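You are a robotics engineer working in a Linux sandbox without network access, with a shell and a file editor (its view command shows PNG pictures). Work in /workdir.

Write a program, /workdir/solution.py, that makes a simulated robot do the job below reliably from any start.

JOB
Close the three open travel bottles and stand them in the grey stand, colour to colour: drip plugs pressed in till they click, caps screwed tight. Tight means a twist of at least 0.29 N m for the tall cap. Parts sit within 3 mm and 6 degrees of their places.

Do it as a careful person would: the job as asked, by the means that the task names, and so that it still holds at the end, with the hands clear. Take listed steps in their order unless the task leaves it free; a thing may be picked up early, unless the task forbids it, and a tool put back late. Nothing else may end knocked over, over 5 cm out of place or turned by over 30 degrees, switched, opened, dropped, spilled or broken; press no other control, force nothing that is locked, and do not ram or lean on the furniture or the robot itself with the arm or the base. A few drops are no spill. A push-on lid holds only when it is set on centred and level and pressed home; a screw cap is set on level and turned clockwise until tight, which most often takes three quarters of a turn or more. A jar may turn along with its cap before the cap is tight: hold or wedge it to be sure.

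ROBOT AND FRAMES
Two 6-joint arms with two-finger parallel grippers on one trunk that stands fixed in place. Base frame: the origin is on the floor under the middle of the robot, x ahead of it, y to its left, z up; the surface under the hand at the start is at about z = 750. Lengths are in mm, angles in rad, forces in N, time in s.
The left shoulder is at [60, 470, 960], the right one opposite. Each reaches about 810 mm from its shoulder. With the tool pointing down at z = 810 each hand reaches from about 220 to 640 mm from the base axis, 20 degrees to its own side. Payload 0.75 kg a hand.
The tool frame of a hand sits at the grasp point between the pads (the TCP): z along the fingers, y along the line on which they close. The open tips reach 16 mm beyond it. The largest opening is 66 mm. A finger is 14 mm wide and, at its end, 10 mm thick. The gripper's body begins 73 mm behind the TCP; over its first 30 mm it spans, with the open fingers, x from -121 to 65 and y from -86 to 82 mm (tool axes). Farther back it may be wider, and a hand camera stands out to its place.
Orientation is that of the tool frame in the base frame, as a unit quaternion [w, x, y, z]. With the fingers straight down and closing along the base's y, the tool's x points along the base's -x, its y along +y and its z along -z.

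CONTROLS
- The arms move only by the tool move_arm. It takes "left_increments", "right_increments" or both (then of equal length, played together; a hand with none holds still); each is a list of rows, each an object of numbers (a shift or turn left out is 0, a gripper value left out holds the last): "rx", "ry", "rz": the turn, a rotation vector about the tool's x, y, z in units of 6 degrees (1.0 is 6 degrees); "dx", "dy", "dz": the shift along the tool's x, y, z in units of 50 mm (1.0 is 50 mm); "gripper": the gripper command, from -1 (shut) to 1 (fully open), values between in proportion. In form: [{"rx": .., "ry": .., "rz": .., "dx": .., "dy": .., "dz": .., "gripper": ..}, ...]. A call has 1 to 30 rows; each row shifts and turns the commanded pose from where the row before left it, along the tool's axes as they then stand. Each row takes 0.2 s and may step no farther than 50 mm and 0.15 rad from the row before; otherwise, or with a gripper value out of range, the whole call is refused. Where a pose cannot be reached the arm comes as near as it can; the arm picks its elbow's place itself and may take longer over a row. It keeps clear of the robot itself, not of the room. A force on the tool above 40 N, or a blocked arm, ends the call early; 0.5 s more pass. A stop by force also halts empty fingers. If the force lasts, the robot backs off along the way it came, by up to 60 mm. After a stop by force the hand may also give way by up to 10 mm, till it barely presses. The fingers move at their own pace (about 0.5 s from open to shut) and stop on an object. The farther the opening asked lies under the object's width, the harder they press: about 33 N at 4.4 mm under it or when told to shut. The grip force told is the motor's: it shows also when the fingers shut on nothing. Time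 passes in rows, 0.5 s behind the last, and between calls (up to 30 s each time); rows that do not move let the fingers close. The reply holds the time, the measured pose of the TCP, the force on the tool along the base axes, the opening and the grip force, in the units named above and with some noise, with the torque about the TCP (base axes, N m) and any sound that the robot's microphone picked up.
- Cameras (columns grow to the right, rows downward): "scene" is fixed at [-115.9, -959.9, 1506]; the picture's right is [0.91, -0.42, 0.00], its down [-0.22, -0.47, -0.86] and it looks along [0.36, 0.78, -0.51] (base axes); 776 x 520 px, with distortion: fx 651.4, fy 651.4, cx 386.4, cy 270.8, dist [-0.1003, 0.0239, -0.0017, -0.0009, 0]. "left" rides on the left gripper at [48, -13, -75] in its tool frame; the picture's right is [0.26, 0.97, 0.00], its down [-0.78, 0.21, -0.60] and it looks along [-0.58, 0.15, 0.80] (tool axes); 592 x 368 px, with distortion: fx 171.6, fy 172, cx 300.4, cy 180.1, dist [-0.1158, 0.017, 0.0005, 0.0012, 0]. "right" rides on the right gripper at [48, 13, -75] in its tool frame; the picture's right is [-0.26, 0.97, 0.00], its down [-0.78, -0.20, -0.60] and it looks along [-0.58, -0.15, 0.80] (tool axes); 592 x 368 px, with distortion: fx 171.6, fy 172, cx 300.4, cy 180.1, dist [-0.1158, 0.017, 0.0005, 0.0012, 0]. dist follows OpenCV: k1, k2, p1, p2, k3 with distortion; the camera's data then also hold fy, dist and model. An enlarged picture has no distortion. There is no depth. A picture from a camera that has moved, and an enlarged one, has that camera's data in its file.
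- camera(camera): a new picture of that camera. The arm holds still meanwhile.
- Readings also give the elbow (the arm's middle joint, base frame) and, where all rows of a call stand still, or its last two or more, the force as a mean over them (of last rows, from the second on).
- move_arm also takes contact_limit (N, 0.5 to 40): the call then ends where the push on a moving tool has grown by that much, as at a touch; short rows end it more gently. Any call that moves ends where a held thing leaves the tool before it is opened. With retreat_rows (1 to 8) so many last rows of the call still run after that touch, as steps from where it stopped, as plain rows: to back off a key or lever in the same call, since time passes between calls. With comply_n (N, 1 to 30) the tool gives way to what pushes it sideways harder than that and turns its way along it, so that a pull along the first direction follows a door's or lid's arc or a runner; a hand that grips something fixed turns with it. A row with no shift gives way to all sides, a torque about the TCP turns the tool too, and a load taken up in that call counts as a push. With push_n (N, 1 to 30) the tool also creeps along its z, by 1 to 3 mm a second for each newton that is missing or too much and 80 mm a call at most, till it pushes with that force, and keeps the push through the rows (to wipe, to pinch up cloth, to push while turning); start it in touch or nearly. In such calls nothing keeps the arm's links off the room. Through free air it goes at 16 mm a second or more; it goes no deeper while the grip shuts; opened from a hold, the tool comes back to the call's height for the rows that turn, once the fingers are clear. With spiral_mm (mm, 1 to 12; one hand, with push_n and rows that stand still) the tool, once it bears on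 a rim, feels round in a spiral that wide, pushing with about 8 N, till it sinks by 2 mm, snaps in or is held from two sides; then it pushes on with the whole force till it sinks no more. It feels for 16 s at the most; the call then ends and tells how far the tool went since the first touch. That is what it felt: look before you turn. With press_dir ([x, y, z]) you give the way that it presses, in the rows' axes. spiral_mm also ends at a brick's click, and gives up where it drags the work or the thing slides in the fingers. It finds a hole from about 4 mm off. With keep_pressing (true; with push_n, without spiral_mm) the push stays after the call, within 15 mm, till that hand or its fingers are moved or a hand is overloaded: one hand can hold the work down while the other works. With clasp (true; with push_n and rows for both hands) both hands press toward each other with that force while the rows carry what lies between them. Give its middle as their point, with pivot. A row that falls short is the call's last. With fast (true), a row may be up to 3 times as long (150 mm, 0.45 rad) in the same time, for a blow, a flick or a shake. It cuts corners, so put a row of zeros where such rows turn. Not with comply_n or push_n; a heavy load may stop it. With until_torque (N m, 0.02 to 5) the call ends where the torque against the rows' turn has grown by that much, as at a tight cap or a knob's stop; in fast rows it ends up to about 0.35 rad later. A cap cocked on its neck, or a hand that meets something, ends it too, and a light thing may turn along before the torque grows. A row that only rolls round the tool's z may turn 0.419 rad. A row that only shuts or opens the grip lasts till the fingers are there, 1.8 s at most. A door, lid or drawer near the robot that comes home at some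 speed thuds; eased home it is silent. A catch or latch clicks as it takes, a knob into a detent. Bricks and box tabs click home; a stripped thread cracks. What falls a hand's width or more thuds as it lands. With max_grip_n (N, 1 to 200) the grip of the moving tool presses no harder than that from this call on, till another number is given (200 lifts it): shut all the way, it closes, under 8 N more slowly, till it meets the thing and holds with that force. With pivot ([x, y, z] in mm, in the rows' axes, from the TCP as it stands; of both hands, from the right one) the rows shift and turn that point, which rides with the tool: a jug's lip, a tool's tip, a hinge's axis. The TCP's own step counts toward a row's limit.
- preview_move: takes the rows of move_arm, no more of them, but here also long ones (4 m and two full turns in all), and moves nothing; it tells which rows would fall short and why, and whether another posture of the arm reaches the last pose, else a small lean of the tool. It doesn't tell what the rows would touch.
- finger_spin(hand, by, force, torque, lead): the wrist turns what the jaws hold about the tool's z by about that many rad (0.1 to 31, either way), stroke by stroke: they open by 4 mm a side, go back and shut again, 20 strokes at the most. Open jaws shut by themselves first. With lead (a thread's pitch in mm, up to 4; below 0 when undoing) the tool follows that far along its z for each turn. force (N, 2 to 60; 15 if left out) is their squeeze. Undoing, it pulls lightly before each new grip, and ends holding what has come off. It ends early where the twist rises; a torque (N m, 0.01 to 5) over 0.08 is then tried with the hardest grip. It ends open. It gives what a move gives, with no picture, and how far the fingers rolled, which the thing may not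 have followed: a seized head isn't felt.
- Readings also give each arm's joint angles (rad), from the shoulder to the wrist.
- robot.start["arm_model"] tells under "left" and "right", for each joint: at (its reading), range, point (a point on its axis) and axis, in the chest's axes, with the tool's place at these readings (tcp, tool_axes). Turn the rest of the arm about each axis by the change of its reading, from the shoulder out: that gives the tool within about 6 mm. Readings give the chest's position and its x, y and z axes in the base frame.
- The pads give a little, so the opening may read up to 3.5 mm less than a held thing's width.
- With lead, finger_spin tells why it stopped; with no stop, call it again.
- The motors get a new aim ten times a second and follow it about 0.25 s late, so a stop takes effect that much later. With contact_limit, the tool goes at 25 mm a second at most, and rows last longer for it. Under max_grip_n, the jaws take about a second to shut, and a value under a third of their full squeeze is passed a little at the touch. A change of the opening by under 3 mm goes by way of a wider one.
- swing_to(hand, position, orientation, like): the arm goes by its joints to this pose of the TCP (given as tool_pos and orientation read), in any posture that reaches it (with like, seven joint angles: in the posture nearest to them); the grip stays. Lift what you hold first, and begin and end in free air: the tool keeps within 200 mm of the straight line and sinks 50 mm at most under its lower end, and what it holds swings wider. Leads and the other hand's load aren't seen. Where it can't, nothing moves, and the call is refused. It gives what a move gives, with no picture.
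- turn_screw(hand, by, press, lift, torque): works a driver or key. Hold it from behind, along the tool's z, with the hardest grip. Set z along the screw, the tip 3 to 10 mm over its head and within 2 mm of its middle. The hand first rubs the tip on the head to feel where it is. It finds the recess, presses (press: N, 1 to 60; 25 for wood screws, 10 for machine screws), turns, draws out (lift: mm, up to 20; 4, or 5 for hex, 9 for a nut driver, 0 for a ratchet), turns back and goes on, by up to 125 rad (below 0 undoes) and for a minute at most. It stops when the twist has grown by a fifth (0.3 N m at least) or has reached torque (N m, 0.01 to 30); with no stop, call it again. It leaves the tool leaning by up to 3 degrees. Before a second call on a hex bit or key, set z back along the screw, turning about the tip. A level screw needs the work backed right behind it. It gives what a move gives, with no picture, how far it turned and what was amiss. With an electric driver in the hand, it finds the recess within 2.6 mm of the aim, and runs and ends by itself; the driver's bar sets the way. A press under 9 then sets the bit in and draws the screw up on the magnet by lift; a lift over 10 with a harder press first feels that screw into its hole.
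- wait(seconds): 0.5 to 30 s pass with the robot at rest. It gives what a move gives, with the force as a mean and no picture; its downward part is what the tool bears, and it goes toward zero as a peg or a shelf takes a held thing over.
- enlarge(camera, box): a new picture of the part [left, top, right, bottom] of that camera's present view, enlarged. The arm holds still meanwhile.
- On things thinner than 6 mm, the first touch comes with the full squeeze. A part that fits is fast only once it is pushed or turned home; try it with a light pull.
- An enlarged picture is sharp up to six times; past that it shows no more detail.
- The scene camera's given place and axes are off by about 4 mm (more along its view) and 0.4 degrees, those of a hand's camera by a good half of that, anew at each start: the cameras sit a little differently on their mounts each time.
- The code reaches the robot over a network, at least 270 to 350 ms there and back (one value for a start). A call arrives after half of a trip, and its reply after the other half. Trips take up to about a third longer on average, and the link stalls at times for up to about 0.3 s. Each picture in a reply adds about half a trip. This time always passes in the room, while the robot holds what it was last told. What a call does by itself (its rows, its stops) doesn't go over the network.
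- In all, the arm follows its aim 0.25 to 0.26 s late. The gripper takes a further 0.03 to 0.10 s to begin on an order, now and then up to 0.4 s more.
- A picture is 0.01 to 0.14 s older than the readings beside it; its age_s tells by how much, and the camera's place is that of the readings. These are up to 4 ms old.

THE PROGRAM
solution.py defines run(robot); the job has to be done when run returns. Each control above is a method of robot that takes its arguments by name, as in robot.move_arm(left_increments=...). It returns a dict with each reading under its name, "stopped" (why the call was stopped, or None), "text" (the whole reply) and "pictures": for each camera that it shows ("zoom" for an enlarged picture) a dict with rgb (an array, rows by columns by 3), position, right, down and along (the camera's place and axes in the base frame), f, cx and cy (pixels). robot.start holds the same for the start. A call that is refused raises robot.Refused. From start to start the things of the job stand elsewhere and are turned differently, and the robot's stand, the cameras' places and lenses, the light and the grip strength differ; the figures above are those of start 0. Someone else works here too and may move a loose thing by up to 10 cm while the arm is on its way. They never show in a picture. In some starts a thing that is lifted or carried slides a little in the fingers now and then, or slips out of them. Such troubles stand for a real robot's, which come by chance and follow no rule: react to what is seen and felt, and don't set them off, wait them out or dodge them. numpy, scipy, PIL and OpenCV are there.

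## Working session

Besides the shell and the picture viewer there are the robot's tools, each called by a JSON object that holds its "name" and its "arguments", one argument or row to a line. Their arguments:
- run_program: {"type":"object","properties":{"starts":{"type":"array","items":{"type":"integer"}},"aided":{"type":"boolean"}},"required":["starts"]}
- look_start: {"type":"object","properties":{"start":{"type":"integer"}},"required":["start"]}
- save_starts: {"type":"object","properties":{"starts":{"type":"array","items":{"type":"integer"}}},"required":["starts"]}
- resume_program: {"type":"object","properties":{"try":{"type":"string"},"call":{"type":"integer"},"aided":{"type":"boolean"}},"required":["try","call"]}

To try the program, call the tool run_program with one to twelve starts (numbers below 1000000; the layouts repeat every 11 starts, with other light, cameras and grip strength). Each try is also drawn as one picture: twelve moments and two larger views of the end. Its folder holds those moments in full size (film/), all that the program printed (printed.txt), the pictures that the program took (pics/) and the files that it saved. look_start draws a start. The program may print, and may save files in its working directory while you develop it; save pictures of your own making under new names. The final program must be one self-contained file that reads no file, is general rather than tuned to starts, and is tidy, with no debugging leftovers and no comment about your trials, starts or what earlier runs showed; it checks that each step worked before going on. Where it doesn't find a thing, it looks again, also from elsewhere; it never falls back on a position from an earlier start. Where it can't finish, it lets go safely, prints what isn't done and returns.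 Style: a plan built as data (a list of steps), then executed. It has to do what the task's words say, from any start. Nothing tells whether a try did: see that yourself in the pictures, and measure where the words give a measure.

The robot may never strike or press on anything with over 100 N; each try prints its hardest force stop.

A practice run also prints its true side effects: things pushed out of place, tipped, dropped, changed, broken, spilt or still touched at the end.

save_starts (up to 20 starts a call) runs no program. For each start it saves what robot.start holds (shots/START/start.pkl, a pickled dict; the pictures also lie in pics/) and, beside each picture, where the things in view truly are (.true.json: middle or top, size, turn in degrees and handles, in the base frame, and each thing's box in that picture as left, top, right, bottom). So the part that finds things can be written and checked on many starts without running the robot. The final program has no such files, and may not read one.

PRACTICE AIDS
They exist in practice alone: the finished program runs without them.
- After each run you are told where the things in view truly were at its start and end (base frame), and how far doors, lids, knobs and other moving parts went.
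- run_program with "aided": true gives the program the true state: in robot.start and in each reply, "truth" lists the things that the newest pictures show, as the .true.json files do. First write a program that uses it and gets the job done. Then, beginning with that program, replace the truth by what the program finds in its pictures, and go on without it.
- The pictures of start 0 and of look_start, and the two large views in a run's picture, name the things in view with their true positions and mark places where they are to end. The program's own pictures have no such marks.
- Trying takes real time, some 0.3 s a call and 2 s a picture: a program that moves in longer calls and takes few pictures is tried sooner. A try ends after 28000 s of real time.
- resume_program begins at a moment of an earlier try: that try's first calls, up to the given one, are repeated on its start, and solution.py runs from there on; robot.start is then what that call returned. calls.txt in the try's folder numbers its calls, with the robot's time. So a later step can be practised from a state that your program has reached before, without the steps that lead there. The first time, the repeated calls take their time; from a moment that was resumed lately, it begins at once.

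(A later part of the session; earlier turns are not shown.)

```bash
cd /workdir/runs/011_start1; grep -n "^\[39[2-9]\|^\[40[0-4]" debug.txt | cut -c1-150; cd ../011_start5; grep -v " go \|close_in\|let_go\|  sink$\| rec \|found\|STEP\|shut" debug.txt | cut -c1-165 | sed -n '3,$p' | awk 'NR>12' | head -75
```

```text
250:[392 636]   load 1.00/1 dfoot [ 0.1 -0.1  0.4] dtilt 0.3 w 34.0 the pink bottle at [ 393.4 -107.1  848.5] tilt 0.5 az 103 | err [-0.3 -0.4  0.5] t
251:[393 636]   seat [ 394.6 -108.2  762. ] d [-0.2 -1.5  0. ]
252:[393 636]    sink
253:[394 639]       go r n2 z 867.5 e [ 0.3 -0.7 -1. ] [-0.1  0.3 -0.3] F [ 3.9  5.3 -2.6]
254:[395 641]       go r n3 z 853.9 e [-0.5 -0.5 -1.7] [-0.1 -0.  -0.1] F [ 1.  -0.1  1.7]
255:[396 642]       go r n2 z 849.1 e [-0.7 -0.2 -0.4] [ 0.  -0.1  0.3] F [-0.8  0.9  0.7]
256:[397 643]       go r n1 z 848.9 e [ 0.2  0.3 -0.6] [0.  0.1 0.1] F [-3.9 -3.2 -0.5]
257:[398 644]       go r n1 z 849.5 e [-0.2 -0.7 -0. ] [-0.1  0.3 -0.2] F [ 1.4  2.  -3.3]
258:[399 645]       go r n1 z 850.9 e [0.5 0.8 1.3] [ 0.2 -0.  -0.2] F [ 3.9  3.9 -1.7]
259:[400 647]       go r n5 z 842.6 e [0.4 0.5 2. ] [-0.2 -0.2 -0.1] F [ 0.9 -0.4  6.9]
260:[401 650]       go r n7 z 842.7 e [ 3.3  3.4 18.2] [ 1.1 -1.  -0.1] F [-2.3 -2.5 21.8]
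261:[402 652]       go r n4 z 869.5 e [0.4 0.4 0.9] [ 0.2 -0.2  0.1] F [ 0.1  0.8 -2.6]
262:[402 652]    sink -> False
263:[404 653]   load 1.00/1 dfoot [ 5.9  1.1 -1. ] dtilt 5.3 w 33.9 the pink bottle at [ 393.6 -107.8  851.4] tilt 5.4 az 51 | err [-0.1 -1.   0.4] ti
[170 295]   load 0.55/7 dfoot [-0.8  0.5 -0.9] dtilt 3.6 w 11.4 the blue plug at [367.4 133.2 894.1] tilt 3.7 az 134 | err [ 0.8  0.6 -0.9] tilt 1 yaw -123
[171 295]   fit l 0.85 d [-0.4  0.1  0. ] the blue bottle at [388.5 156.9 808.9] tilt 0.1 az 88 | err [-0.1  0.3  0.9] tilt 0 yaw -156
[171 295]   seat [388.5 157.  845.8] d [-0.4  0.1  0. ]
[179 310]    sink -> True
[179 310]    press
[180 311]    >> snap 
[181 313]    press -> True
[185 317]   fit l 0.99 d [-1.1  1.5  1.3] the blue plug at [389.  156.9 858.3] tilt 0.7 az 122 | err [0.4 0.3 0.3] tilt 0 yaw -123
[188 317] PLAN toward_seat the blue cap left g135 lean 44 hd -3 c 0.4+1.1 to [475.3 241.9 770.5] g135 sweep 0 []
[191 333]   fit l 0.81 d [ 0.8 -0.  -0.3] the blue cap at [586.1  48.  762.6] tilt 89.3 az -2 | err [ 0.5  0.4 -1.4] tilt 89 yaw 88
[195 339]   fit l 0.77 d [-0.  -0.1  0.2] the blue cap at [586.   47.9 762.7] tilt 89.3 az -3 | err [ 0.5  0.4 -1.3] tilt 89 yaw 88
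[198 345]    put_down
[202 357]   load 0.93/1 dfoot [ 0.2  0.7 -0.3] dtilt 0.3 w 27.3 the blue cap at [459.5 238.4 813.4] tilt 89.9 az -161 | err [ 0.8 -0.2 -0.6] tilt 91 yaw -72
[208 366]   fit l 0.87 d [ 0.3  1.6 -0.9] the blue cap at [458.6 239.6 768.9] tilt 89.9 az -161 | err [-0.1 -1.  -1.1] tilt 90 yaw -71
[208 366] PLAN toward_seat the blue cap left g75 lean 15 hd 19 c 0.3+0.0 to [389.  156.9 843. ] g75 sweep 0 []
[210 372]   fit l 0.84 d [0.3 0.4 0.7] the blue cap at [458.9 240.  769.7] tilt 89.2 az -161 | err [ 0.2 -0.6 -0.3] tilt 90 yaw -71
[213 376]   fit l 0.62 d [0.1 0.6 0.3] the blue cap at [459.  240.5 770. ] tilt 89.6 az -161 | err [ 0.3 -0.1 -0. ] tilt 90 yaw -71
[221 390]    put_down
[223 392]   load 0.95/1 dfoot [0.1 0.6 0.4] dtilt 0.5 w 27.1 the blue cap at [458.2 242.2 809.1] tilt 90.6 az -161 | err [ 0.5 -0.4 -0.9] tilt 90 yaw -71
[229 402]   fit l 0.94 d [ 0.9 -0.9  0.7] the blue cap at [460.1 240.2 769.7] tilt 89.1 az -162 | err [ 0.4 -0.4 -0.3] tilt 90 yaw -72
[233 409] PLAN toward_seat the blue cap left g75 lean 14 hd 18 c 0.3+0.0 to [389.  156.9 843. ] g75 sweep 0 []
[235 419]   fit l 0.96 d [-0.3 -0.1 -0.2] the blue cap at [459.8 240.1 769.4] tilt 89.0 az -162 | err [ 0.1 -0.5 -0.6] tilt 90 yaw -72
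[237 422]   fit l 0.69 d [0.2 0.3 0.5] the blue cap at [460.  240.4 769.9] tilt 89.6 az -162 | err [ 0.3 -0.2 -0.1] tilt 90 yaw -72
[246 437]    put_down
[248 439]   load 0.97/1 dfoot [-0.5  0.6 -0.7] dtilt 0.1 w 27.4 the blue cap at [459.5 240.1 811.9] tilt 89.4 az -161 | err [ 0.8 -0.5 -1.1] tilt 89 yaw -71
[254 449]   fit l 0.81 d [0.2 1.5 0.3] the blue cap at [461.3 241.  769.5] tilt 89.2 az -162 | err [ 0.6 -0.6 -0.5] tilt 90 yaw -72
[258 456] PLAN toward_seat the blue cap left g75 lean 14 hd 18 c 0.3+0.0 to [389.  156.9 843. ] g75 sweep 0 []
[260 465]   fit l 0.84 d [-0.2  0.1  0.1] the blue cap at [461.1 241.1 769.6] tilt 89.1 az -162 | err [ 0.4 -0.5 -0.4] tilt 90 yaw -72
[262 468]   fit l 0.67 d [0.2 0.2 0.4] the blue cap at [461.3 241.3 770. ] tilt 89.0 az -162 | err [ 0.6 -0.3 -0. ] tilt 90 yaw -72
[271 483]    put_down
[273 486]   load 0.88/1 dfoot [ 0.6  1.1 -0.1] dtilt 0.6 w 27.3 the blue cap at [461.5 240.9 812.7] tilt 89.0 az -162 | err [ 0.8 -0.7 -0.3] tilt 88 yaw -71
[279 495]   fit l 0.96 d [ 0.2 -1.6 -0.4] the blue cap at [460.4 240.  769.8] tilt 89.1 az -163 | err [ 0.7 -0.6 -0.2] tilt 90 yaw -73
[283 502] PLAN toward_seat the blue cap left g75 lean 14 hd 17 c 0.3+0.0 to [389.  156.9 843. ] g75 sweep 0 []
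[285 512]   fit l 0.97 d [-0.1  0.2 -0.2] the blue cap at [460.3 240.2 769.6] tilt 89.0 az -163 | err [ 0.6 -0.4 -0.4] tilt 90 yaw -73
[288 516]   fit l 0.72 d [0.4 0.1 0.2] the blue cap at [460.7 240.3 769.8] tilt 89.3 az -163 | err [ 1.  -0.3 -0.2] tilt 90 yaw -73
[297 531]    put_down
[299 534]   load 0.92/1 dfoot [-0.8  0.8 -0.7] dtilt 0.4 w 27.2 the blue cap at [458.9 240.4 814.3] tilt 89.1 az -163 | err [ 0.2 -0.2 -1.7] tilt 89 yaw -73
[305 543]   fit l 0.89 d [ 0.4 -0.5  0. ] the blue cap at [461.2 240.6 769.8] tilt 89.1 az -163 | err [ 0.5  0.  -0.2] tilt 90 yaw -73
[309 550] PLAN toward_seat the blue cap left g75 lean 14 hd 17 c 0.3+0.0 to [389.  156.9 843. ] g75 sweep 0 []
[311 559]   fit l 1.00 d [-0.3  0.2 -0.1] the blue cap at [460.9 240.8 769.7] tilt 89.0 az -163 | err [ 0.2  0.2 -0.3] tilt 90 yaw -73
[315 564]   fit l 0.69 d [0.4 0.  0.3] the blue cap at [461.4 240.8 769.9] tilt 89.0 az -163 | err [ 0.7  0.2 -0.1] tilt 90 yaw -73
[324 579]    put_down
[326 582]   load 0.98/1 dfoot [-0.4  0.6 -2.1] dtilt 0.7 w 27.9 the blue cap at [462.2 241.2 814.6] tilt 88.7 az -163 | err [ 0.5 -0.4 -0.4] tilt 90 yaw -73
[332 592]   fit l 0.84 d [ 0.6  1.4 -0.1] the blue cap at [462.8 242.  769.5] tilt 89.0 az -163 | err [ 1.  -0.6 -0.5] tilt 90 yaw -73
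[336 599] PLAN toward_seat the pink bottle left g30 lean 30 hd -30 c 0.0+0.3 to [389.6  96.6 762. ] g30 sweep 0 []
[339 608]   fit l 0.83 d [ 1.8 -0.2 -0.7] the pink bottle at [605.3 153.6 795.3] tilt 0.1 az 52 | err [-1.3  1.1 -0.7] tilt 0 yaw 13
[341 611]   fit l 0.69 d [ 0.6 -0.3 -1.3] the pink bottle at [605.9 153.3 793.9] tilt 0.4 az 136 | err [-0.8  0.8 -2.1] tilt 0 yaw 13
[348 624]   load 0.93/1 dfoot [-4.   0.5  1. ] dtilt 3.4 w 33.1 the pink bottle at [390.5  94.9 853.4] tilt 2.9 az -133 | err [-0.1 -0.7 -0.6] tilt 1 yaw 88
[349 624]   seat [389.   96.  761.9] d [-0.6 -0.7 -0.1]
[355 636]    sink -> True
[359 641]   fit l 0.91 d [-2.8 -2.8 -0. ] the pink bottle at [387.8  94.5 808.4] tilt 0.3 az -70 | err [-1.8 -1.2  0.4] tilt 0 yaw 88
[362 641] PLAN toward_seat the pink plug left g0 lean 0 hd -60 c 0.0+0.7 to [387.9  94.3 845.8] g0 sweep 0 []
[365 652]   fit l 0.00 NONE the pink plug at [319.  -17.3 767.5] tilt 0.0 az 0 | err [-10.5  31.    0.5] tilt 0 yaw 56
[365 652] PRINT Setback while trying to press the pink drip plug in till it clicks: the pink plug is not where it was
[371 661] SEARCH [('plug', 'pink')]
[380 672] PLAN toward_seat the pink plug left g15 lean 15 hd -60 c 0.0+0.7 to [387.9  94.3 845.8] g15 sweep 0 []
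[384 690]   fit l 0.97 d [ 1.   0.4 -0.1] the pink plug at [330.4 -48.1 767.4] tilt 0.6 az 121 | err [0.8 0.3 0.4] tilt 0 yaw 56
[388 696]   fit l 0.96 d [ 0.1 -0.  -0.1] the pink plug at [330.5 -48.1 767.3] tilt 0.7 az 129 | err [1.  0.2 0.3] tilt 0 yaw 56
[394 706]   load 0.99/1 dfoot [-1.5  0.8 -1.9] dtilt 1.7 w 11.6 the pink plug at [365.1  75.3 891.5] tilt 1.2 az 141 | err [0.5 0.6 0.5] tilt 2 yaw 74
[395 706]   fit l 0.94 d [0.9 1.9 1. ] the pink bottle at [388.7  96.4 809.3] tilt 0.1 az -91 | err [-0.9  0.7  1.3] tilt 0 yaw 88
[395 706]   seat [388.7  96.3 845.8] d [0.8 2.  0. ]
[404 723]    sink -> False
[406 725]   load 0.87/1 dfoot [ 0.5 -1.   3. ] dtilt 0.9 w 11.7 the pink plug at [365.1  71.6 888.1] tilt 2.4 az 131 | err [-0.4 -0.   0.1] tilt 5 yaw 75
[407 725]   fit l 0.05 NONE the pink bottle at [387.8  94.5 808.4] tilt 0.3 az -70 | err [-20.8 -11.2  -6.6] tilt 36 yaw 89
[407 725]   seat [387.9  94.3 845.8] d [0. 0. 0.]
[415 739]    sink -> True
[415 739]    press
[422 750]    press -> False
[422 750] PRINT Setback while trying to press the pink drip plug in till it clicks: the pink plug did not click
[427 757]    >> thud 
[431 762] PLAN toward_seat the pink plug left g15 lean 15 hd -75 c 1.0+0.7 to [387.9  94.3 845.8] g15 sweep 0 []
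[433 773]   fit l 0.11 NONE the pink plug at [387.8  96.2 854.5] tilt 0.4 az -59 | err [ -0.8 -60.4  -3.5] tilt 0 yaw -123
[433 773] PRINT Setback while trying to press the pink drip plug in till it clicks: the pink plug is not where it was
[439 781] SEARCH [('plug', 'pink')]
[492 844] PRINT Setback while trying to press the pink drip plug in till it clicks: the pink plug is not in sight
```

```bash
cd /workdir/dev; wc -l p[0-9]*.py y_debug.py off.py; cat p1_geometry.py p2c_shapes.py
```

```text
   191 p1_geometry.py
   214 p2a_vision.py
    74 p2b_outline.py
   216 p2c_shapes.py
   211 p2d_parts.py
   258 p3_arm.py
   124 p4_paths.py
   274 p5_eyes.py
   266 p6_grips.py
   188 p7_handling.py
   153 p8_job.py
   109 y_debug.py
    27 off.py
  2305 total
"""Close three travel bottles (drip plug, then screw cap) and stand them in their stand.

Lengths are in mm, angles in rad and poses are 4 x 4 matrices, unless a name says otherwise.
"""
import copy
import itertools
from contextlib import contextmanager
from dataclasses import dataclass, replace
from functools import lru_cache

import cv2
import numpy as np
from scipy.ndimage import map_coordinates
from scipy.optimize import least_squares
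from scipy.spatial import ConvexHull
from scipy.spatial.transform import Rotation

SIDES = ("left", "right")
COLOURS = ("blue", "pink", "green")
UP = np.array([0.0, 0.0, 1.0])
DEG = np.pi / 180

TABLE_Z = 750.0
BOARD_Z = 756.0
STAND_Z = 782.0
HOLE_OFFSET = {"blue": 60.0, "pink": 0.0, "green": -60.0}
RING_RADII = (19.0, 25.0)


class Setback(Exception):
    """A step did not work out; it may be tried again from what is seen then."""


# ---------------------------------------------------------------- geometry

def norm(vector):
    return float(np.linalg.norm(vector))


def unit(vectors):
    vectors = np.asarray(vectors, float)
    return vectors / np.maximum(np.linalg.norm(vectors, axis=-1, keepdims=True), 1e-9)


def rot(vector):
    return cv2.Rodrigues(np.asarray(vector, float))[0]


def rot_y(angle):
    c, s = np.cos(angle), np.sin(angle)
    return np.array([[c, 0, s], [0, 1, 0], [-s, 0, c]])


def rot_z(angle):
    c, s = np.cos(angle), np.sin(angle)
    return np.array([[c, -s, 0], [s, c, 0], [0, 0, 1]])


def turn_of(matrix):
    return Rotation.from_matrix(matrix[:3, :3]).as_rotvec()


def angle_between(a, b):
    return float(np.arctan2(norm(np.cross(a, b)), np.dot(a, b)))


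def turn_onto(a, b):
    """The smallest rotation that takes direction a to direction b."""
    return rot(unit(np.cross(a, b)) * angle_between(a, b))


def wrap(angle):
    return (angle + np.pi) % (2 * np.pi) - np.pi


def bearing(vector):
    return float(np.arctan2(vector[1], vector[0]))


def level(angle):
    return np.array([np.cos(angle), np.sin(angle), 0.0])


def across(axis):
    """Two unit vectors square to an axis and to each other."""
    first = unit(np.cross(axis, [1, 0, 0] if abs(axis[0]) < 0.8 else [0, 1, 0]))
    return first, np.cross(axis, first)


def frame(rotation, position):
    pose = np.eye(4)
    pose[:3, :3], pose[:3, 3] = rotation, position
    return pose


def inverse(pose):
    return frame(pose[:3, :3].T, -pose[:3, :3].T @ pose[:3, 3])


def carry(pose, points):
    return np.asarray(points) @ pose[:3, :3].T + pose[:3, 3]


def shifted(pose, shift):
    return frame(pose[:3, :3], pose[:3, 3] + shift)


def nudge(six):
    """A small pose change given as a shift and a rotation vector."""
    return frame(rot(six[3:]), six[:3])


def gap(pose, target):
    """Shift and rotation vector from one pose to another, in the axes they are given in."""
    return np.r_[target[:3, 3] - pose[:3, 3], turn_of(target[:3, :3] @ pose[:3, :3].T)]


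def blend(pose, target, share):
    step = gap(pose, target) * share
    return frame(rot(step[3:]) @ pose[:3, :3], pose[:3, 3] + step[:3])


def hand_axes(heading, lean=0.0, roll=0.0):
    """Tool axes with the fingers down, swung by `lean` toward `heading`, then rolled."""
    return rot_z(heading) @ rot_y(np.pi - lean) @ rot_z(roll)


# ---------------------------------------------------------------- kinematics

class Chain:
    """Closed-form kinematics of one arm, built from the robot's own description of it."""

    JOINTS = [0, 1, 3, 4, 5, 6]

    def __init__(self, model, chest):
        at = np.array(model["at"])[self.JOINTS]
        points = np.array(model["point"])[self.JOINTS]
        upper = points[2] - points[1]
        self.limits = np.array(model["range"])[self.JOINTS]
        self.sign = np.sign(model["axis"][0][2])
        self.upper = norm(upper)
        self.fore = norm(points[4] - points[2])
        self.hand = norm(model["tcp"] - points[4])
        self.kink = np.arccos(upper[2] / self.upper) - at[1]
        self.base = chest @ frame(np.eye(3), points[1])
        self.zero = np.zeros(6)
        self.twist = np.eye(3)
        axes = chest[:3, :3] @ np.array(model["tool_axes"]).T
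        self.twist = rot_z(turn_of(self.pose(at)[:3, :3].T @ axes)[2])

    @property
    def shoulder(self):
        return self.base[:3, 3]

    def links(self, joints):
        """The elbow, the wrist and the tool's pose."""
        q = joints + self.zero
        plane = self.base[:3, :3] @ rot_z(self.sign * q[0])
        elbow = self.shoulder + plane @ rot_y(q[1] + self.kink)[:, 2] * self.upper
        fore = plane @ rot_y(q[1] + q[2])
        wrist = elbow + fore[:, 2] * self.fore
        tool = fore @ rot_z(self.sign * q[3]) @ rot_y(q[4]) @ rot_z(self.sign * q[5]) @ self.twist
        return elbow, wrist, frame(tool, wrist + tool[:, 2] * self.hand)

    def pose(self, joints):
        return self.links(joints)[2]

    def jacobian(self, joints):
        here = self.pose(joints)
        return np.array([gap(here, self.pose(joints + step)) / 1e-4 for step in np.eye(6) * 1e-4]).T

    def solve(self, pose, least_bend=0.2):
        """Joints for a pose with the elbow up and the forearm unflipped, or None."""
        local = inverse(self.base) @ pose
        wrist = local[:3, 3] - local[:3, 2] * self.hand
        cosine = (wrist @ wrist - self.upper ** 2 - self.fore ** 2) / (2 * self.upper * self.fore)
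        if not -0.8 < cosine < np.cos(least_bend):
            return None
        bend = np.arccos(cosine)
        heading = bearing(wrist)
        lean = np.arctan2(np.hypot(*wrist[:2]), wrist[2]) - np.arctan2(
            self.fore * np.sin(bend), self.upper + self.fore * cosine)
        rest = (rot_z(heading) @ rot_y(lean + bend)).T @ local[:3, :3] @ self.twist.T
        swivel = (np.arctan2(rest[1, 2], rest[0, 2]) + np.pi / 2) % np.pi - np.pi / 2
        rest = rot_z(-swivel) @ rest
        pitch = np.arctan2(rest[0, 2], rest[2, 2])
        roll = np.arctan2(rest[1, 0], rest[1, 1])
        q = np.array([self.sign * heading, lean - self.kink, bend + self.kink,
                      self.sign * swivel, pitch, self.sign * roll]) - self.zero
        inside = (q > self.limits[:, 0] + 0.04) & (q < self.limits[:, 1] - 0.04)
        return q if inside.all() else None


# ---------------------------------------------------------------- shapes of the parts and the hands

# Each part is a stack of convex pieces, given by heights over its foot and radii.
PROFILES = {
    "bottle": (((0, 17.5), (68, 17.5), (78, 11.3)), ((78, 11.3), (92, 11.3))),
    "plug": (((0, 8.2), (1, 9.1), (8.2, 9.1)), ((8.2, 11.1), (9.5, 11.1)),
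             ((9.5, 6.3), (18.6, 6.3), (23, 2.5))),
    "cap": (((0, 14.5), (31.3, 14.5), (33, 12.8)),),
}
BAND = (40.5, 61.5, 17.4)
MOUTH = (92.0, 10.9)
HOLE_FLOOR_Z = 762.0
SEAT_HEIGHT = {"bottle": 0.0, "plug": 83.8, "cap": 81.0}
TIGHT_HEIGHT = 77.5


@lru_cache(None)
def solids_of(kind, count=36):
    return [np.concatenate([circle(count) * radius + UP * height for height, radius in piece])
            for piece in PROFILES[kind]]


@dataclass(eq=False)
class Part:
    kind: str
    colour: str
    pose: np.ndarray

    def __str__(self):
        return f"the {self.colour} {self.kind}"

    @property
    def key(self):
        return self.kind, self.colour

    @property
    def length(self):
        return PROFILES[self.kind][-1][-1][0]

    @property
    def foot(self):
        return self.pose[:3, 3]

    @property
    def axis(self):
        return self.pose[:3, 2]

    @property
    def middle(self):
        return self.foot + self.axis * self.length / 2

    @property
    def tilt(self):
        return angle_between(self.axis, UP)

    def points(self):
        return carry(self.pose, np.concatenate(solids_of(self.kind, 12)))

    def moved(self, change):
        return replace(self, pose=change @ self.pose)

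    def shifted(self, shift):
        return replace(self, pose=shifted(self.pose, shift))

    def set_on(self, floor):
        return self.shifted(UP * (floor - self.points()[:, 2].min()))

    def stood_up(self):
        return replace(self, pose=upright(self.middle - UP * self.length / 2))

    def turned_over(self):
        return replace(self, pose=self.pose @ frame(rot_y(np.pi), UP * self.length))

    def distance(self, points):
        offset = points - self.foot
        height = offset @ self.axis
        radius = np.sqrt(np.maximum((offset ** 2).sum(1) - height ** 2, 0))
        return np.min([beyond(radius - max(r for _, r in piece),
                              np.maximum(piece[0][0] - height, height - piece[-1][0]))
                       for piece in PROFILES[self.kind]], 0)


def upright(foot):
    return frame(np.eye(3), foot)


def beyond(*excesses):
    """Distance from a box or a cylinder, from how far a point lies beyond each of its bounds."""
    excesses = np.array(excesses)
    return np.sqrt((np.maximum(excesses, 0) ** 2).sum(0)) + np.minimum(excesses.max(0), 0)


def block(xs, ys, zs):
    return np.array(list(itertools.product(xs, ys, zs)), float)


def skin_of(corners, spacing):
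    """Points all over the surface of a convex solid."""
    hull = ConvexHull(corners)
    points = [corners]
    for a, b, c in corners[hull.simplices]:
        count = int(max(norm(b - a), norm(c - a), norm(c - b)) / spacing * 2) + 1
        points.append([a + (b - a) * i / count + (c - a) * j / count
                       for i in range(count + 1) for j in range(count + 1 - i)])
    points = np.concatenate(points)
    first = np.unique(np.round(points / spacing), axis=0, return_index=True)[1]
    return np.r_[corners, points[first]]


@lru_cache(None)
class Hand:
    """The shape of a gripper at one opening, in the tool's frame."""

    FINGER = ((TIP_Z, 5.2, 2.5), (-20, 17.5, 18), (-50, 26, 28), (-73, 26, 36))
    CAMERA_BOX = ((-102, -88), (-121, -103), (-114, -118), (-72, -140), (-30, -140), (-30, -100))

    def __init__(self, side, opening):
        eye_y = -13 if side == "left" else 13
        fingers = [np.array([[TIP_X + x * breadth, way * (opening / 2 + y), z]
                             for z, breadth, thickness in self.FINGER
                             for x in (-1, 1) for y in (0, thickness)]) for way in (-1, 1)]
        body = [block((-32, 32), (-84, 82), (-73, -110)),
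                np.r_[circle(8) * 14 + [52, eye_y, -76], circle(8) * 14 + [52, eye_y, -90],
                      [[52, eye_y, -68]], block([30], (eye_y - 8, eye_y + 8), (-80, -105))],
                np.array([[x, y, z] for x, z in self.CAMERA_BOX for y in (-26, 26)], float),
                np.r_[circle(8) * 35 - UP * 110, circle(8) * 35 - UP * 225]]
        self.faces = [np.unique(ConvexHull(piece).equations.round(4), axis=0) for piece in fingers + body]
        self.skin = np.concatenate([skin_of(piece, 8.0) for piece in fingers]
                                   + [skin_of(piece, 14.0) for piece in body])

    def distance(self, pose, points):
        local = carry(inverse(pose), points)
        return np.min([(local @ face[:, :3].T + face[:, 3]).max(1) for face in self.faces], 0)


# ---------------------------------------------------------------- the room

class Room:
    """What is known to stand on the table. Boxes are given along and across the stand."""

    BOARD = ((-220, 200), (-160, 90), BOARD_Z)
    BOXES = (BOARD, ((-95, 95), (-31, 31), STAND_Z), ((-104, 104), (-40, 40), 767.0),
             ((-1000, -400), (-400, 150), 875.0), ((400, 1000), (-400, 150), 790.0))
    RING_HOLDERS = ((-136, 5), (-183, -34), (-183, 46))
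    LEAFLET_GAP, LEAFLET_SLOPE = 228.0, 0.35

    def __init__(self, stand):
        self.stand = stand
        self.parts = {}
        self.surveyed = False
        self.leaflet_gap = self.LEAFLET_GAP

    def note(self, part):
        self.parts[part.key] = part
        self.leaflet_gap = max(self.leaflet_gap, 35 - self.stand.local(part.middle)[1])

    def forget(self, part):
        self.parts.pop(part.key, None)

    @contextmanager
    def without(self, part):
        self.forget(part)
        try:
            yield
        finally:
            self.note(part)

    def level_at(self, point):
        along, sideways, _ = self.stand.local(point)
        (a0, a1), (s0, s1), top = self.BOARD
        return top if a0 < along < a1 and s0 < sideways < s1 else TABLE_Z

    def is_flat(self, point, radius):
        return len({self.level_at(point + way * radius) for way in circle(8)}) == 1

    def is_loose(self, part):
        along, sideways, _ = self.stand.local(part.middle)
        return abs(along) > 95 or abs(sideways) > 31

    def seat(self, kind, colour):
        """A part as it sits when it has been put in its place."""
        foot = np.r_[self.stand.hole(colour)[:2], HOLE_FLOOR_Z]
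        bottle = self.parts.get(("bottle", colour))
        if kind != "bottle" and bottle is not None and not self.is_loose(bottle):
            foot[:2] = (bottle.foot + bottle.axis * bottle.length)[:2]
        return Part(kind, colour, upright(foot + UP * SEAT_HEIGHT[kind]))

    def fixed_clearance(self, points):
        """The least distance of the points from the furniture, counted up to 25 mm."""
        along, sideways, _ = self.stand.local(points).T
        z = points[:, 2]
        floor = TABLE_Z if self.surveyed else 860.0
        least = min(25.0, z.min() - floor, (self.leaflet_gap + self.LEAFLET_SLOPE * (z - TABLE_Z) + sideways).min())
        for (a0, a1), (s0, s1), top in self.BOXES:
            low = z < top + 25
            if low.any():
                a, s = along[low], sideways[low]
                least = min(least, beyond(np.maximum(a0 - a, a - a1), np.maximum(s0 - s, s - s1), z[low] - top).min())
        low = z < 780
        for a, s in self.RING_HOLDERS if low.any() else ():
            least = min(least, beyond(np.hypot(along[low] - a, sideways[low] - s) - 13, z[low] - 766).min())
        return least

    def gaps(self, points):
        """The distances of the points from the parts near them."""
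        gaps = {}
        for part in self.parts.values():
            near = points[(abs(points - part.middle) < part.length / 2 + 30).all(1)]
            if len(near):
                gaps[part] = part.distance(near).min()
        return gaps

    def clearance(self, points):
        return min([self.fixed_clearance(points), *self.gaps(points).values()])
```

```bash
cd /workdir/dev; cat p3_arm.py p4_paths.py
```

```text
# ---------------------------------------------------------------- one arm

FULL_OPENING = 66.0
JOINT_STIFFNESS = np.array([65.0, 235.0, 190.0, 25.0, 100.0, 25.0]) * 1000
JOINT_TOLERANCE = np.array([0.4, 0.4, 0.6, 1.5, 1.2, 3.0]) / 1000


class Arm:
    """One arm: its readings, the pose it was told, and the calibration that links them to the room."""

    def __init__(self, robot, side):
        self.robot, self.side = robot, side
        start = robot.start
        chest = frame(np.array(start["chest axes"]).T, start["chest position"])
        self.told = Chain(start["arm_model"][side], chest)
        self.true = Chain(start["arm_model"][side], chest)
        self.lens = View(start["pictures"][side])
        self.heard = ""
        self.read(start)
        self.told_mount = inverse(self.told.pose(self.joints)) @ self.lens.told
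        self.mount = self.told_mount
        self.aim = self.joints.copy()
        self.way = np.zeros(6)
        self.trim = np.zeros((2, 6))
        self.sightings = []
        self.in_step = False
        self.load = self.origin = self.retreat = None
        self.opening = FULL_OPENING
        self.rest = self.told.solve(frame(hand_axes(0), self.told.shoulder * [1, 1, 0] + [290, 0, 1030]))

    # readings

    def read(self, reply):
        self.reply = reply
        self.heard += str(reply.get("heard") or "")
        w, x, y, z = reply[f"{self.side}_orientation"]
        pose = frame(Rotation.from_quat([x, y, z, w]).as_matrix(), reply[f"{self.side}_tool_pos"])
        joints = np.array(reply[f"{self.side}_joint angles"])[Chain.JOINTS]
        self.joints = self.refined(joints, pose, 8e-4)
        self.width = reply[f"{self.side}_width"]
        self.force = np.array(reply[f"{self.side}_wrist_force"], float)
        self.moment = np.array(reply[f"{self.side}_moment"], float)

    def refined(self, joints, pose, turn_noise):
        weight = 1 / np.repeat([0.1, turn_noise], 3)
        slope = np.r_[self.told.jacobian(joints) * weight[:, None], np.eye(6) / 5e-4]
        error = np.r_[gap(self.told.pose(joints), pose) * weight, np.zeros(6)]
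        return joints + np.linalg.lstsq(slope, error, rcond=None)[0]

    @property
    def pose(self):
        return self.true.pose(self.joints)

    def heading_to(self, point):
        return bearing(point - self.true.shoulder)

    def distance_to(self, point):
        return norm((point - self.true.shoulder)[:2])

    def solve(self, pose):
        joints = self.true.solve(pose, 0.1)
        if joints is None:
            raise Setback(f"the {self.side} arm cannot reach {pose[:3, 3].round()}")
        return joints

    # pictures

    def look(self, points=None, margin=0.0):
        """A picture from the hand, enlarged to the points and so many millimetres around them."""
        self.lens.pose = self.pose @ self.mount
        view = take_picture(self.robot, self.side, self.lens, points, margin)
        view.joints = self.refined(self.joints, view.told @ inverse(self.told_mount), 2e-4)
        self.place(view)
        return view

    def place(self, view):
        view.tool = self.true.pose(view.joints)
        view.pose = view.tool @ self.mount

    def sight_stand(self, view, stand):
        """Keep what a picture of the stand tells of the camera's true pose."""
        seen, score = spot_stand(view, stand.centre, 70)
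        starts = [view.pose] * (len(self.sightings) > 2) + [stand_as_seen(stand, seen) @ view.pose] * (score > 0.3)
        fits = [fit_to_stand(view, stand, start, [30] * 3 + [0.1] * 3) for start in starts]
        pose, curvature, share = max(fits, key=lambda fit: fit[2], default=(None, None, 0))
        if share < 0.5:
            return False
        spread = np.linalg.inv(curvature + np.eye(6) * 1e-6) + np.diag([0.4] * 3 + [0.003] * 3) ** 2
        weight = np.linalg.cholesky(np.linalg.inv(spread)).T
        self.sightings.append((view.joints, pose, stand.centre, weight))
        return True

    def calibrate(self, mount_shift=None):
        """Fit the joints' zeros, the base and the camera's mount to the sightings of the stand."""
        prior = np.array([0.02] * 3 + [0.035] * 3 + [20, 20, 5, 0.015, 0.015, 0.05] + [2.5] * 3 + [0.005] * 3)
        expected = np.zeros(len(prior))
        if mount_shift is not None:
            expected[12:15], prior[12:15] = mount_shift, 0.3

        def adopt(x):
            self.true.zero = x[:6]
            self.true.base = self.told.base @ nudge(x[6:12])
            self.mount = shifted(self.told_mount @ nudge(np.r_[0, 0, 0, x[15:]]), x[12:15])

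        def misfit(scaled):
            adopt(expected + scaled * prior)
            errors = [scaled]
            for joints, pose, centre, weight in self.sightings:
                change = self.true.pose(joints) @ self.mount @ inverse(pose)
                errors.append(weight @ np.r_[carry(change, centre) - centre, turn_of(change)])
            return np.concatenate(errors)

        fit = least_squares(misfit, np.zeros(len(prior)), loss="soft_l1", f_scale=2.5)
        errors = np.linalg.norm(misfit(fit.x)[len(prior):].reshape(-1, 6), axis=1)
        if len(errors) > 4 and errors.max() > 6:
            del self.sightings[errors.argmax()]
            return self.calibrate(mount_shift)
        return errors

    # motion

    def lead(self, joints, way):
        """How far the aim has to lie ahead of each joint, against weight and friction."""
        elbow, wrist, tool = self.told.links(joints)
        outward = unit((wrist - self.told.shoulder) * [1, 1, 0])
        arm, fore, hand = ((b - a) @ outward for a, b in
                           ((self.told.shoulder, wrist), (elbow, wrist), (wrist, tool[:3, 3])))
        sag = np.array([0, 0.039 * arm + 0.012 * hand, 0.036 * fore + 0.01 * hand, 0, 0.022 * hand, 0])
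        drag = np.array([4.5, 2 + 0.56 * sag[1], 7.0, 2.0, 2.5, 5.5])
        trim = np.where(way > 0, self.trim[0], self.trim[1]) * abs(way)
        return (way * drag - sag) / 1000 + trim

    def aims_for(self, path):
        """The aims that lead the joints along a path, with the slack taken up first."""
        aims, previous = [], self.joints
        for joints in path:
            step = joints - previous
            moving = abs(step) > JOINT_TOLERANCE
            way = np.where(moving, np.sign(step), self.way)
            if not aims and (way != self.way).any():
                slack = previous + self.lead(previous, np.where(way != self.way, 0.6 * way, way))
                aims.append(np.where(way != self.way, slack, self.aim))
            self.way, previous = way, np.where(moving, joints, previous)
            aims.append(joints + self.lead(joints, way))
        return aims

    def rows_for(self, aims):
        rows, pose = [], self.told.pose(self.aim)
        for aim in aims:
            target = self.told.pose(aim)
            step = gap(pose, target)
            count = int(max(norm(step[:3]) / 48, norm(step[3:]) / 0.147)) + 1
            start = pose
            for k in range(1, count + 1):
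                after = blend(start, target, k / count)
                local = inverse(pose) @ after
                values = np.r_[local[:3, 3] / 50, turn_of(local) / (6 * DEG)]
                rows.append(dict(zip(("dx", "dy", "dz", "rx", "ry", "rz"), map(float, values))))
                pose = after
            self.aim = aim
        return rows

    def send(self, rows, **options):
        """Play rows; a call that ends early leaves the told pose unknown."""
        for first in range(0, len(rows), 30):
            self.read(self.robot.move_arm(**{f"{self.side}_increments": rows[first:first + 30]}, **options))
            if self.reply["stopped"]:
                self.in_step = False
                return False
        return True

    def swing(self, joints):
        """Go by the joints, which also makes the told pose known again."""
        self.way = np.where(abs(joints - self.joints) > 2e-3, np.sign(joints - self.joints), 0)
        aim = joints + self.lead(joints, self.way)
        pose = self.told.pose(aim)
        x, y, z, w = Rotation.from_matrix(pose[:3, :3]).as_quat()
        try:
            self.read(self.robot.swing_to(hand=self.side, position=pose[:3, 3].tolist(),
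                                          orientation=[w, x, y, z], like=np.insert(aim, 2, 0).tolist()))
        except self.robot.Refused as reason:
            raise Setback(f"the {self.side} arm found no way: {reason}")
        self.aim, self.in_step = aim, not self.reply["stopped"]
        if not self.in_step:
            raise Setback(f"the {self.side} arm was stopped: {self.reply['stopped']}")

    def follow(self, path, learn=0.7, push=0.0):
        """Follow joints, pushing down with a force; in free air, learn from the error that is left."""
        if not self.in_step:
            self.swing(self.joints)
        aims = np.array(self.aims_for(path)) - self.told.jacobian(path[-1])[2] * push / JOINT_STIFFNESS
        if not self.send(self.rows_for(aims)):
            raise Setback(f"the {self.side} arm was stopped: {self.reply['stopped']}")
        error = np.clip(path[-1] - self.joints, -0.005, 0.005)
        self.trim = np.clip(self.trim + learn * error * [self.way > 0, self.way < 0], -0.012, 0.012)

    def line(self, pose, speed=120.0):
        """The joint path of a straight move, eased at both ends."""
        here = self.pose
        step = gap(here, pose)
        count = int(max(norm(step[:3]) / speed, norm(step[3:]) / 0.55) / 0.2 * 1.25) + 2
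        shares = np.arange(1, count + 1) / count
        shares = shares - np.sin(2 * np.pi * shares) / (2 * np.pi) * 0.35
        return [self.solve(blend(here, pose, share)) for share in shares]

    def go(self, pose, speed=120.0, learn=0.7):
        self.follow(self.line(pose, speed), learn)

    def run_leg(self, leg):
        """Follow a leg of a route; past a straight wrist the joints have to be told."""
        leg = np.array(leg)
        if abs(leg[:, 4]).min() > 0.25:
            shares = np.linspace(0, 1, int(len(leg) * 0.8) + 3)[1:]
            places = (shares - np.sin(2 * np.pi * shares) / (2 * np.pi) * 0.3) * (len(leg) - 1)
            self.follow(np.array([np.interp(places, np.arange(len(leg)), q) for q in leg.T]).T)
        else:
            for joints in leg[::-7][::-1][int((len(leg) - 1) % 7 == 0):]:
                self.swing(joints)
        if abs(self.joints - leg[-1]).max() > 0.06:
            self.swing(leg[-1])

    def settle(self, pose, tolerance=0.5, tries=3):
        """Trim the aim till the readings agree with the pose."""
        for _ in range(tries):
            error = gap(self.pose, pose)
            if norm(error[:3]) < tolerance and norm(error[3:]) < 0.012:
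                break
            self.follow([self.solve(pose)], 0.9)

    def relax(self):
        """Stop pushing and twisting, so that the hand stays put when it lets go."""
        if self.in_step:
            self.way = np.zeros(6)
            self.send(self.rows_for([self.joints + self.lead(self.joints, self.way)] * 2))

    def open(self, opening):
        self.opening = opening
        self.send([{"gripper": 2 * opening / FULL_OPENING - 1}])

    def shut(self):
        self.send([{"gripper": -1.0}, {}])


def take_picture(robot, camera, lens, points=None, margin=0.0):
    if points is not None:
        around = np.r_[np.eye(3), -np.eye(3)] * margin
        pixels = lens.project(np.reshape(points, (-1, 1, 3)) + around).reshape(-1, 2)
        low, high = pixels.min(0), pixels.max(0)
        half = np.maximum((high - low) / 2, lens.size / 12)
        middle = np.clip((low + high) / 2, np.minimum(half, lens.size / 2),
                         np.maximum(lens.size - half, lens.size / 2))
        box = np.r_[np.maximum(middle - half, 0), np.minimum(middle + half, lens.size)]
        if (half < 0.42 * lens.size).all():
            reply = robot.enlarge(camera=camera, box=[int(round(v)) for v in box])
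            return View(reply["pictures"]["zoom"])
    return View(robot.camera(camera=camera)["pictures"][camera])


# ---------------------------------------------------------------- moving clear of things

def segment_distance(points, a, b):
    share = np.clip((points - a) @ (b - a) / ((b - a) @ (b - a)), 0, 1)
    return np.linalg.norm(points - a - share[:, None] * (b - a), axis=1)


def body_points(arm, joints, opening):
    """Points over the gripper and along the forearm."""
    elbow, wrist, tool = arm.true.links(joints)
    forearm = wrist + np.outer(np.linspace(0, 0.7, 5), elbow - wrist) - UP * 35
    return np.r_[carry(tool, Hand(arm.side, round(opening)).skin), forearm]


def gap_to_arm(points, arm, joints, opening):
    """The least distance of points from an arm in a posture."""
    elbow, wrist, tool = arm.true.links(joints)
    near = points[segment_distance(points, wrist, tool[:3, 3]) < 170]
    least = Hand(arm.side, round(opening)).distance(tool, near).min() if len(near) else 45.0
    return min(least, segment_distance(points, wrist, elbow).min() - 45,
               segment_distance(points, elbow, arm.true.shoulder).min() - 55)


def reach_for(arm, pose):
    """Joints for a pose, drawn in toward the shoulder as far as the arm's length demands."""
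    inward = -level(arm.heading_to(pose[:3, 3]))
    for back in range(0, 130, 10):
        joints = arm.true.solve(shifted(pose, inward * back), 0.35)
        if joints is not None:
            return joints
    return None


def steady(path, most=0.35):
    """Whether a path of joints is complete and without jumps."""
    return all(q is not None for q in path) and abs(np.diff(path, axis=0)).max() < most


def joint_leg(arm, start, end):
    count = int(max(abs(end - start).max() / 0.1,
                    norm(gap(arm.true.pose(start), arm.true.pose(end))[:3]) / 22)) + 1
    return [start + (end - start) * share for share in np.linspace(0, 1, count + 1)]


def straight_leg(arm, start, end):
    first, last = arm.true.pose(start), arm.true.pose(end)
    step = gap(first, last)
    count = int(max(norm(step[3:]) / 0.1, norm(step[:3]) / 22)) + 1
    leg = [start] + [arm.true.solve(blend(first, last, (k + 1) / count), 0.1) for k in range(count)]
    return leg if steady(leg) and abs(np.array(leg)[:, 4]).min() > 0.25 else None


class Mover:
    """Finds and follows ways for the arms through the room."""

    def __init__(self, arms, room):
        self.arms, self.room = arms, room

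    def other(self, arm):
        return self.arms[SIDES[1 - SIDES.index(arm.side)]]

    def clearance(self, arm, joints, opening, load=None, alone=False):
        """Room left around an arm and its load, which is a part posed in the tool's frame."""
        points = body_points(arm, joints, opening)
        if load is not None:
            points = np.r_[points, carry(arm.true.pose(joints), load.points())]
        least = self.room.clearance(points)
        if alone:
            return least
        other = self.other(arm)
        return min(least, gap_to_arm(points, other, other.joints, other.width) - 3)

    def route(self, arm, start, goal, opening, load=None, alone=False):
        """Legs of joints from one posture to another, as low as is safe, or None."""
        ends = [self.clearance(arm, q, opening, load, alone=alone) for q in (start, goal)]
        spots = [arm.true.pose(q)[:3, 3] for q in (start, goal)]
        most_tilt = load and max(load.moved(arm.true.pose(q)).tilt for q in (start, goal)) + 10 * DEG

        def safe(joints):
            pose = arm.true.pose(joints)
            need = min([14.0] + [end - 1 + 0.15 * norm(pose[:3, 3] - spot) for end, spot in zip(ends, spots)])
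            spills = load is not None and load.kind == "bottle" and load.moved(pose).tilt > most_tilt
            return not spills and self.clearance(arm, joints, opening, load, alone=alone) >= need

        def leg(a, b):
            for option in (straight_leg(arm, a, b), joint_leg(arm, a, b)):
                if option is not None and all(safe(q) for q in option[1:]):
                    return option
            return None

        def raised(joints, height):
            pose = arm.true.pose(joints)
            return joints if pose[2, 3] > height - 5 else reach_for(arm, shifted(pose, UP * (height - pose[2, 3])))

        detours = [[]] + [[raised(start, z), raised(goal, z)] for z in (870, 900, 930, 960, 1000, 1040)]
        detours += [[raised(start, z), arm.rest, raised(goal, z)] for z in (940, 1020)]
        for detour in detours:
            if any(q is None for q in detour):
                continue
            stops, legs = [start, *detour, goal], []
            for a, b in zip(stops, stops[1:]):
                if abs(a - b).max() > 1e-6:
                    legs.append(leg(a, b))
                    if legs[-1] is None:
                        break
            else:
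                return legs
        return None

    def travel(self, arm, goal, opening=None):
        width = arm.width if opening is None else max(opening, arm.width)
        legs = self.route(arm, arm.joints, goal, width, arm.load)
        if legs is None:
            raise Setback(f"the {arm.side} arm has no clear way")
        for leg in legs:
            arm.run_leg(leg)
        if opening is not None and abs(opening - arm.width) > 3:
            arm.open(opening)

    def rest(self, arm):
        if abs(arm.joints - arm.rest).max() > 0.05:
            self.travel(arm, arm.rest)
```

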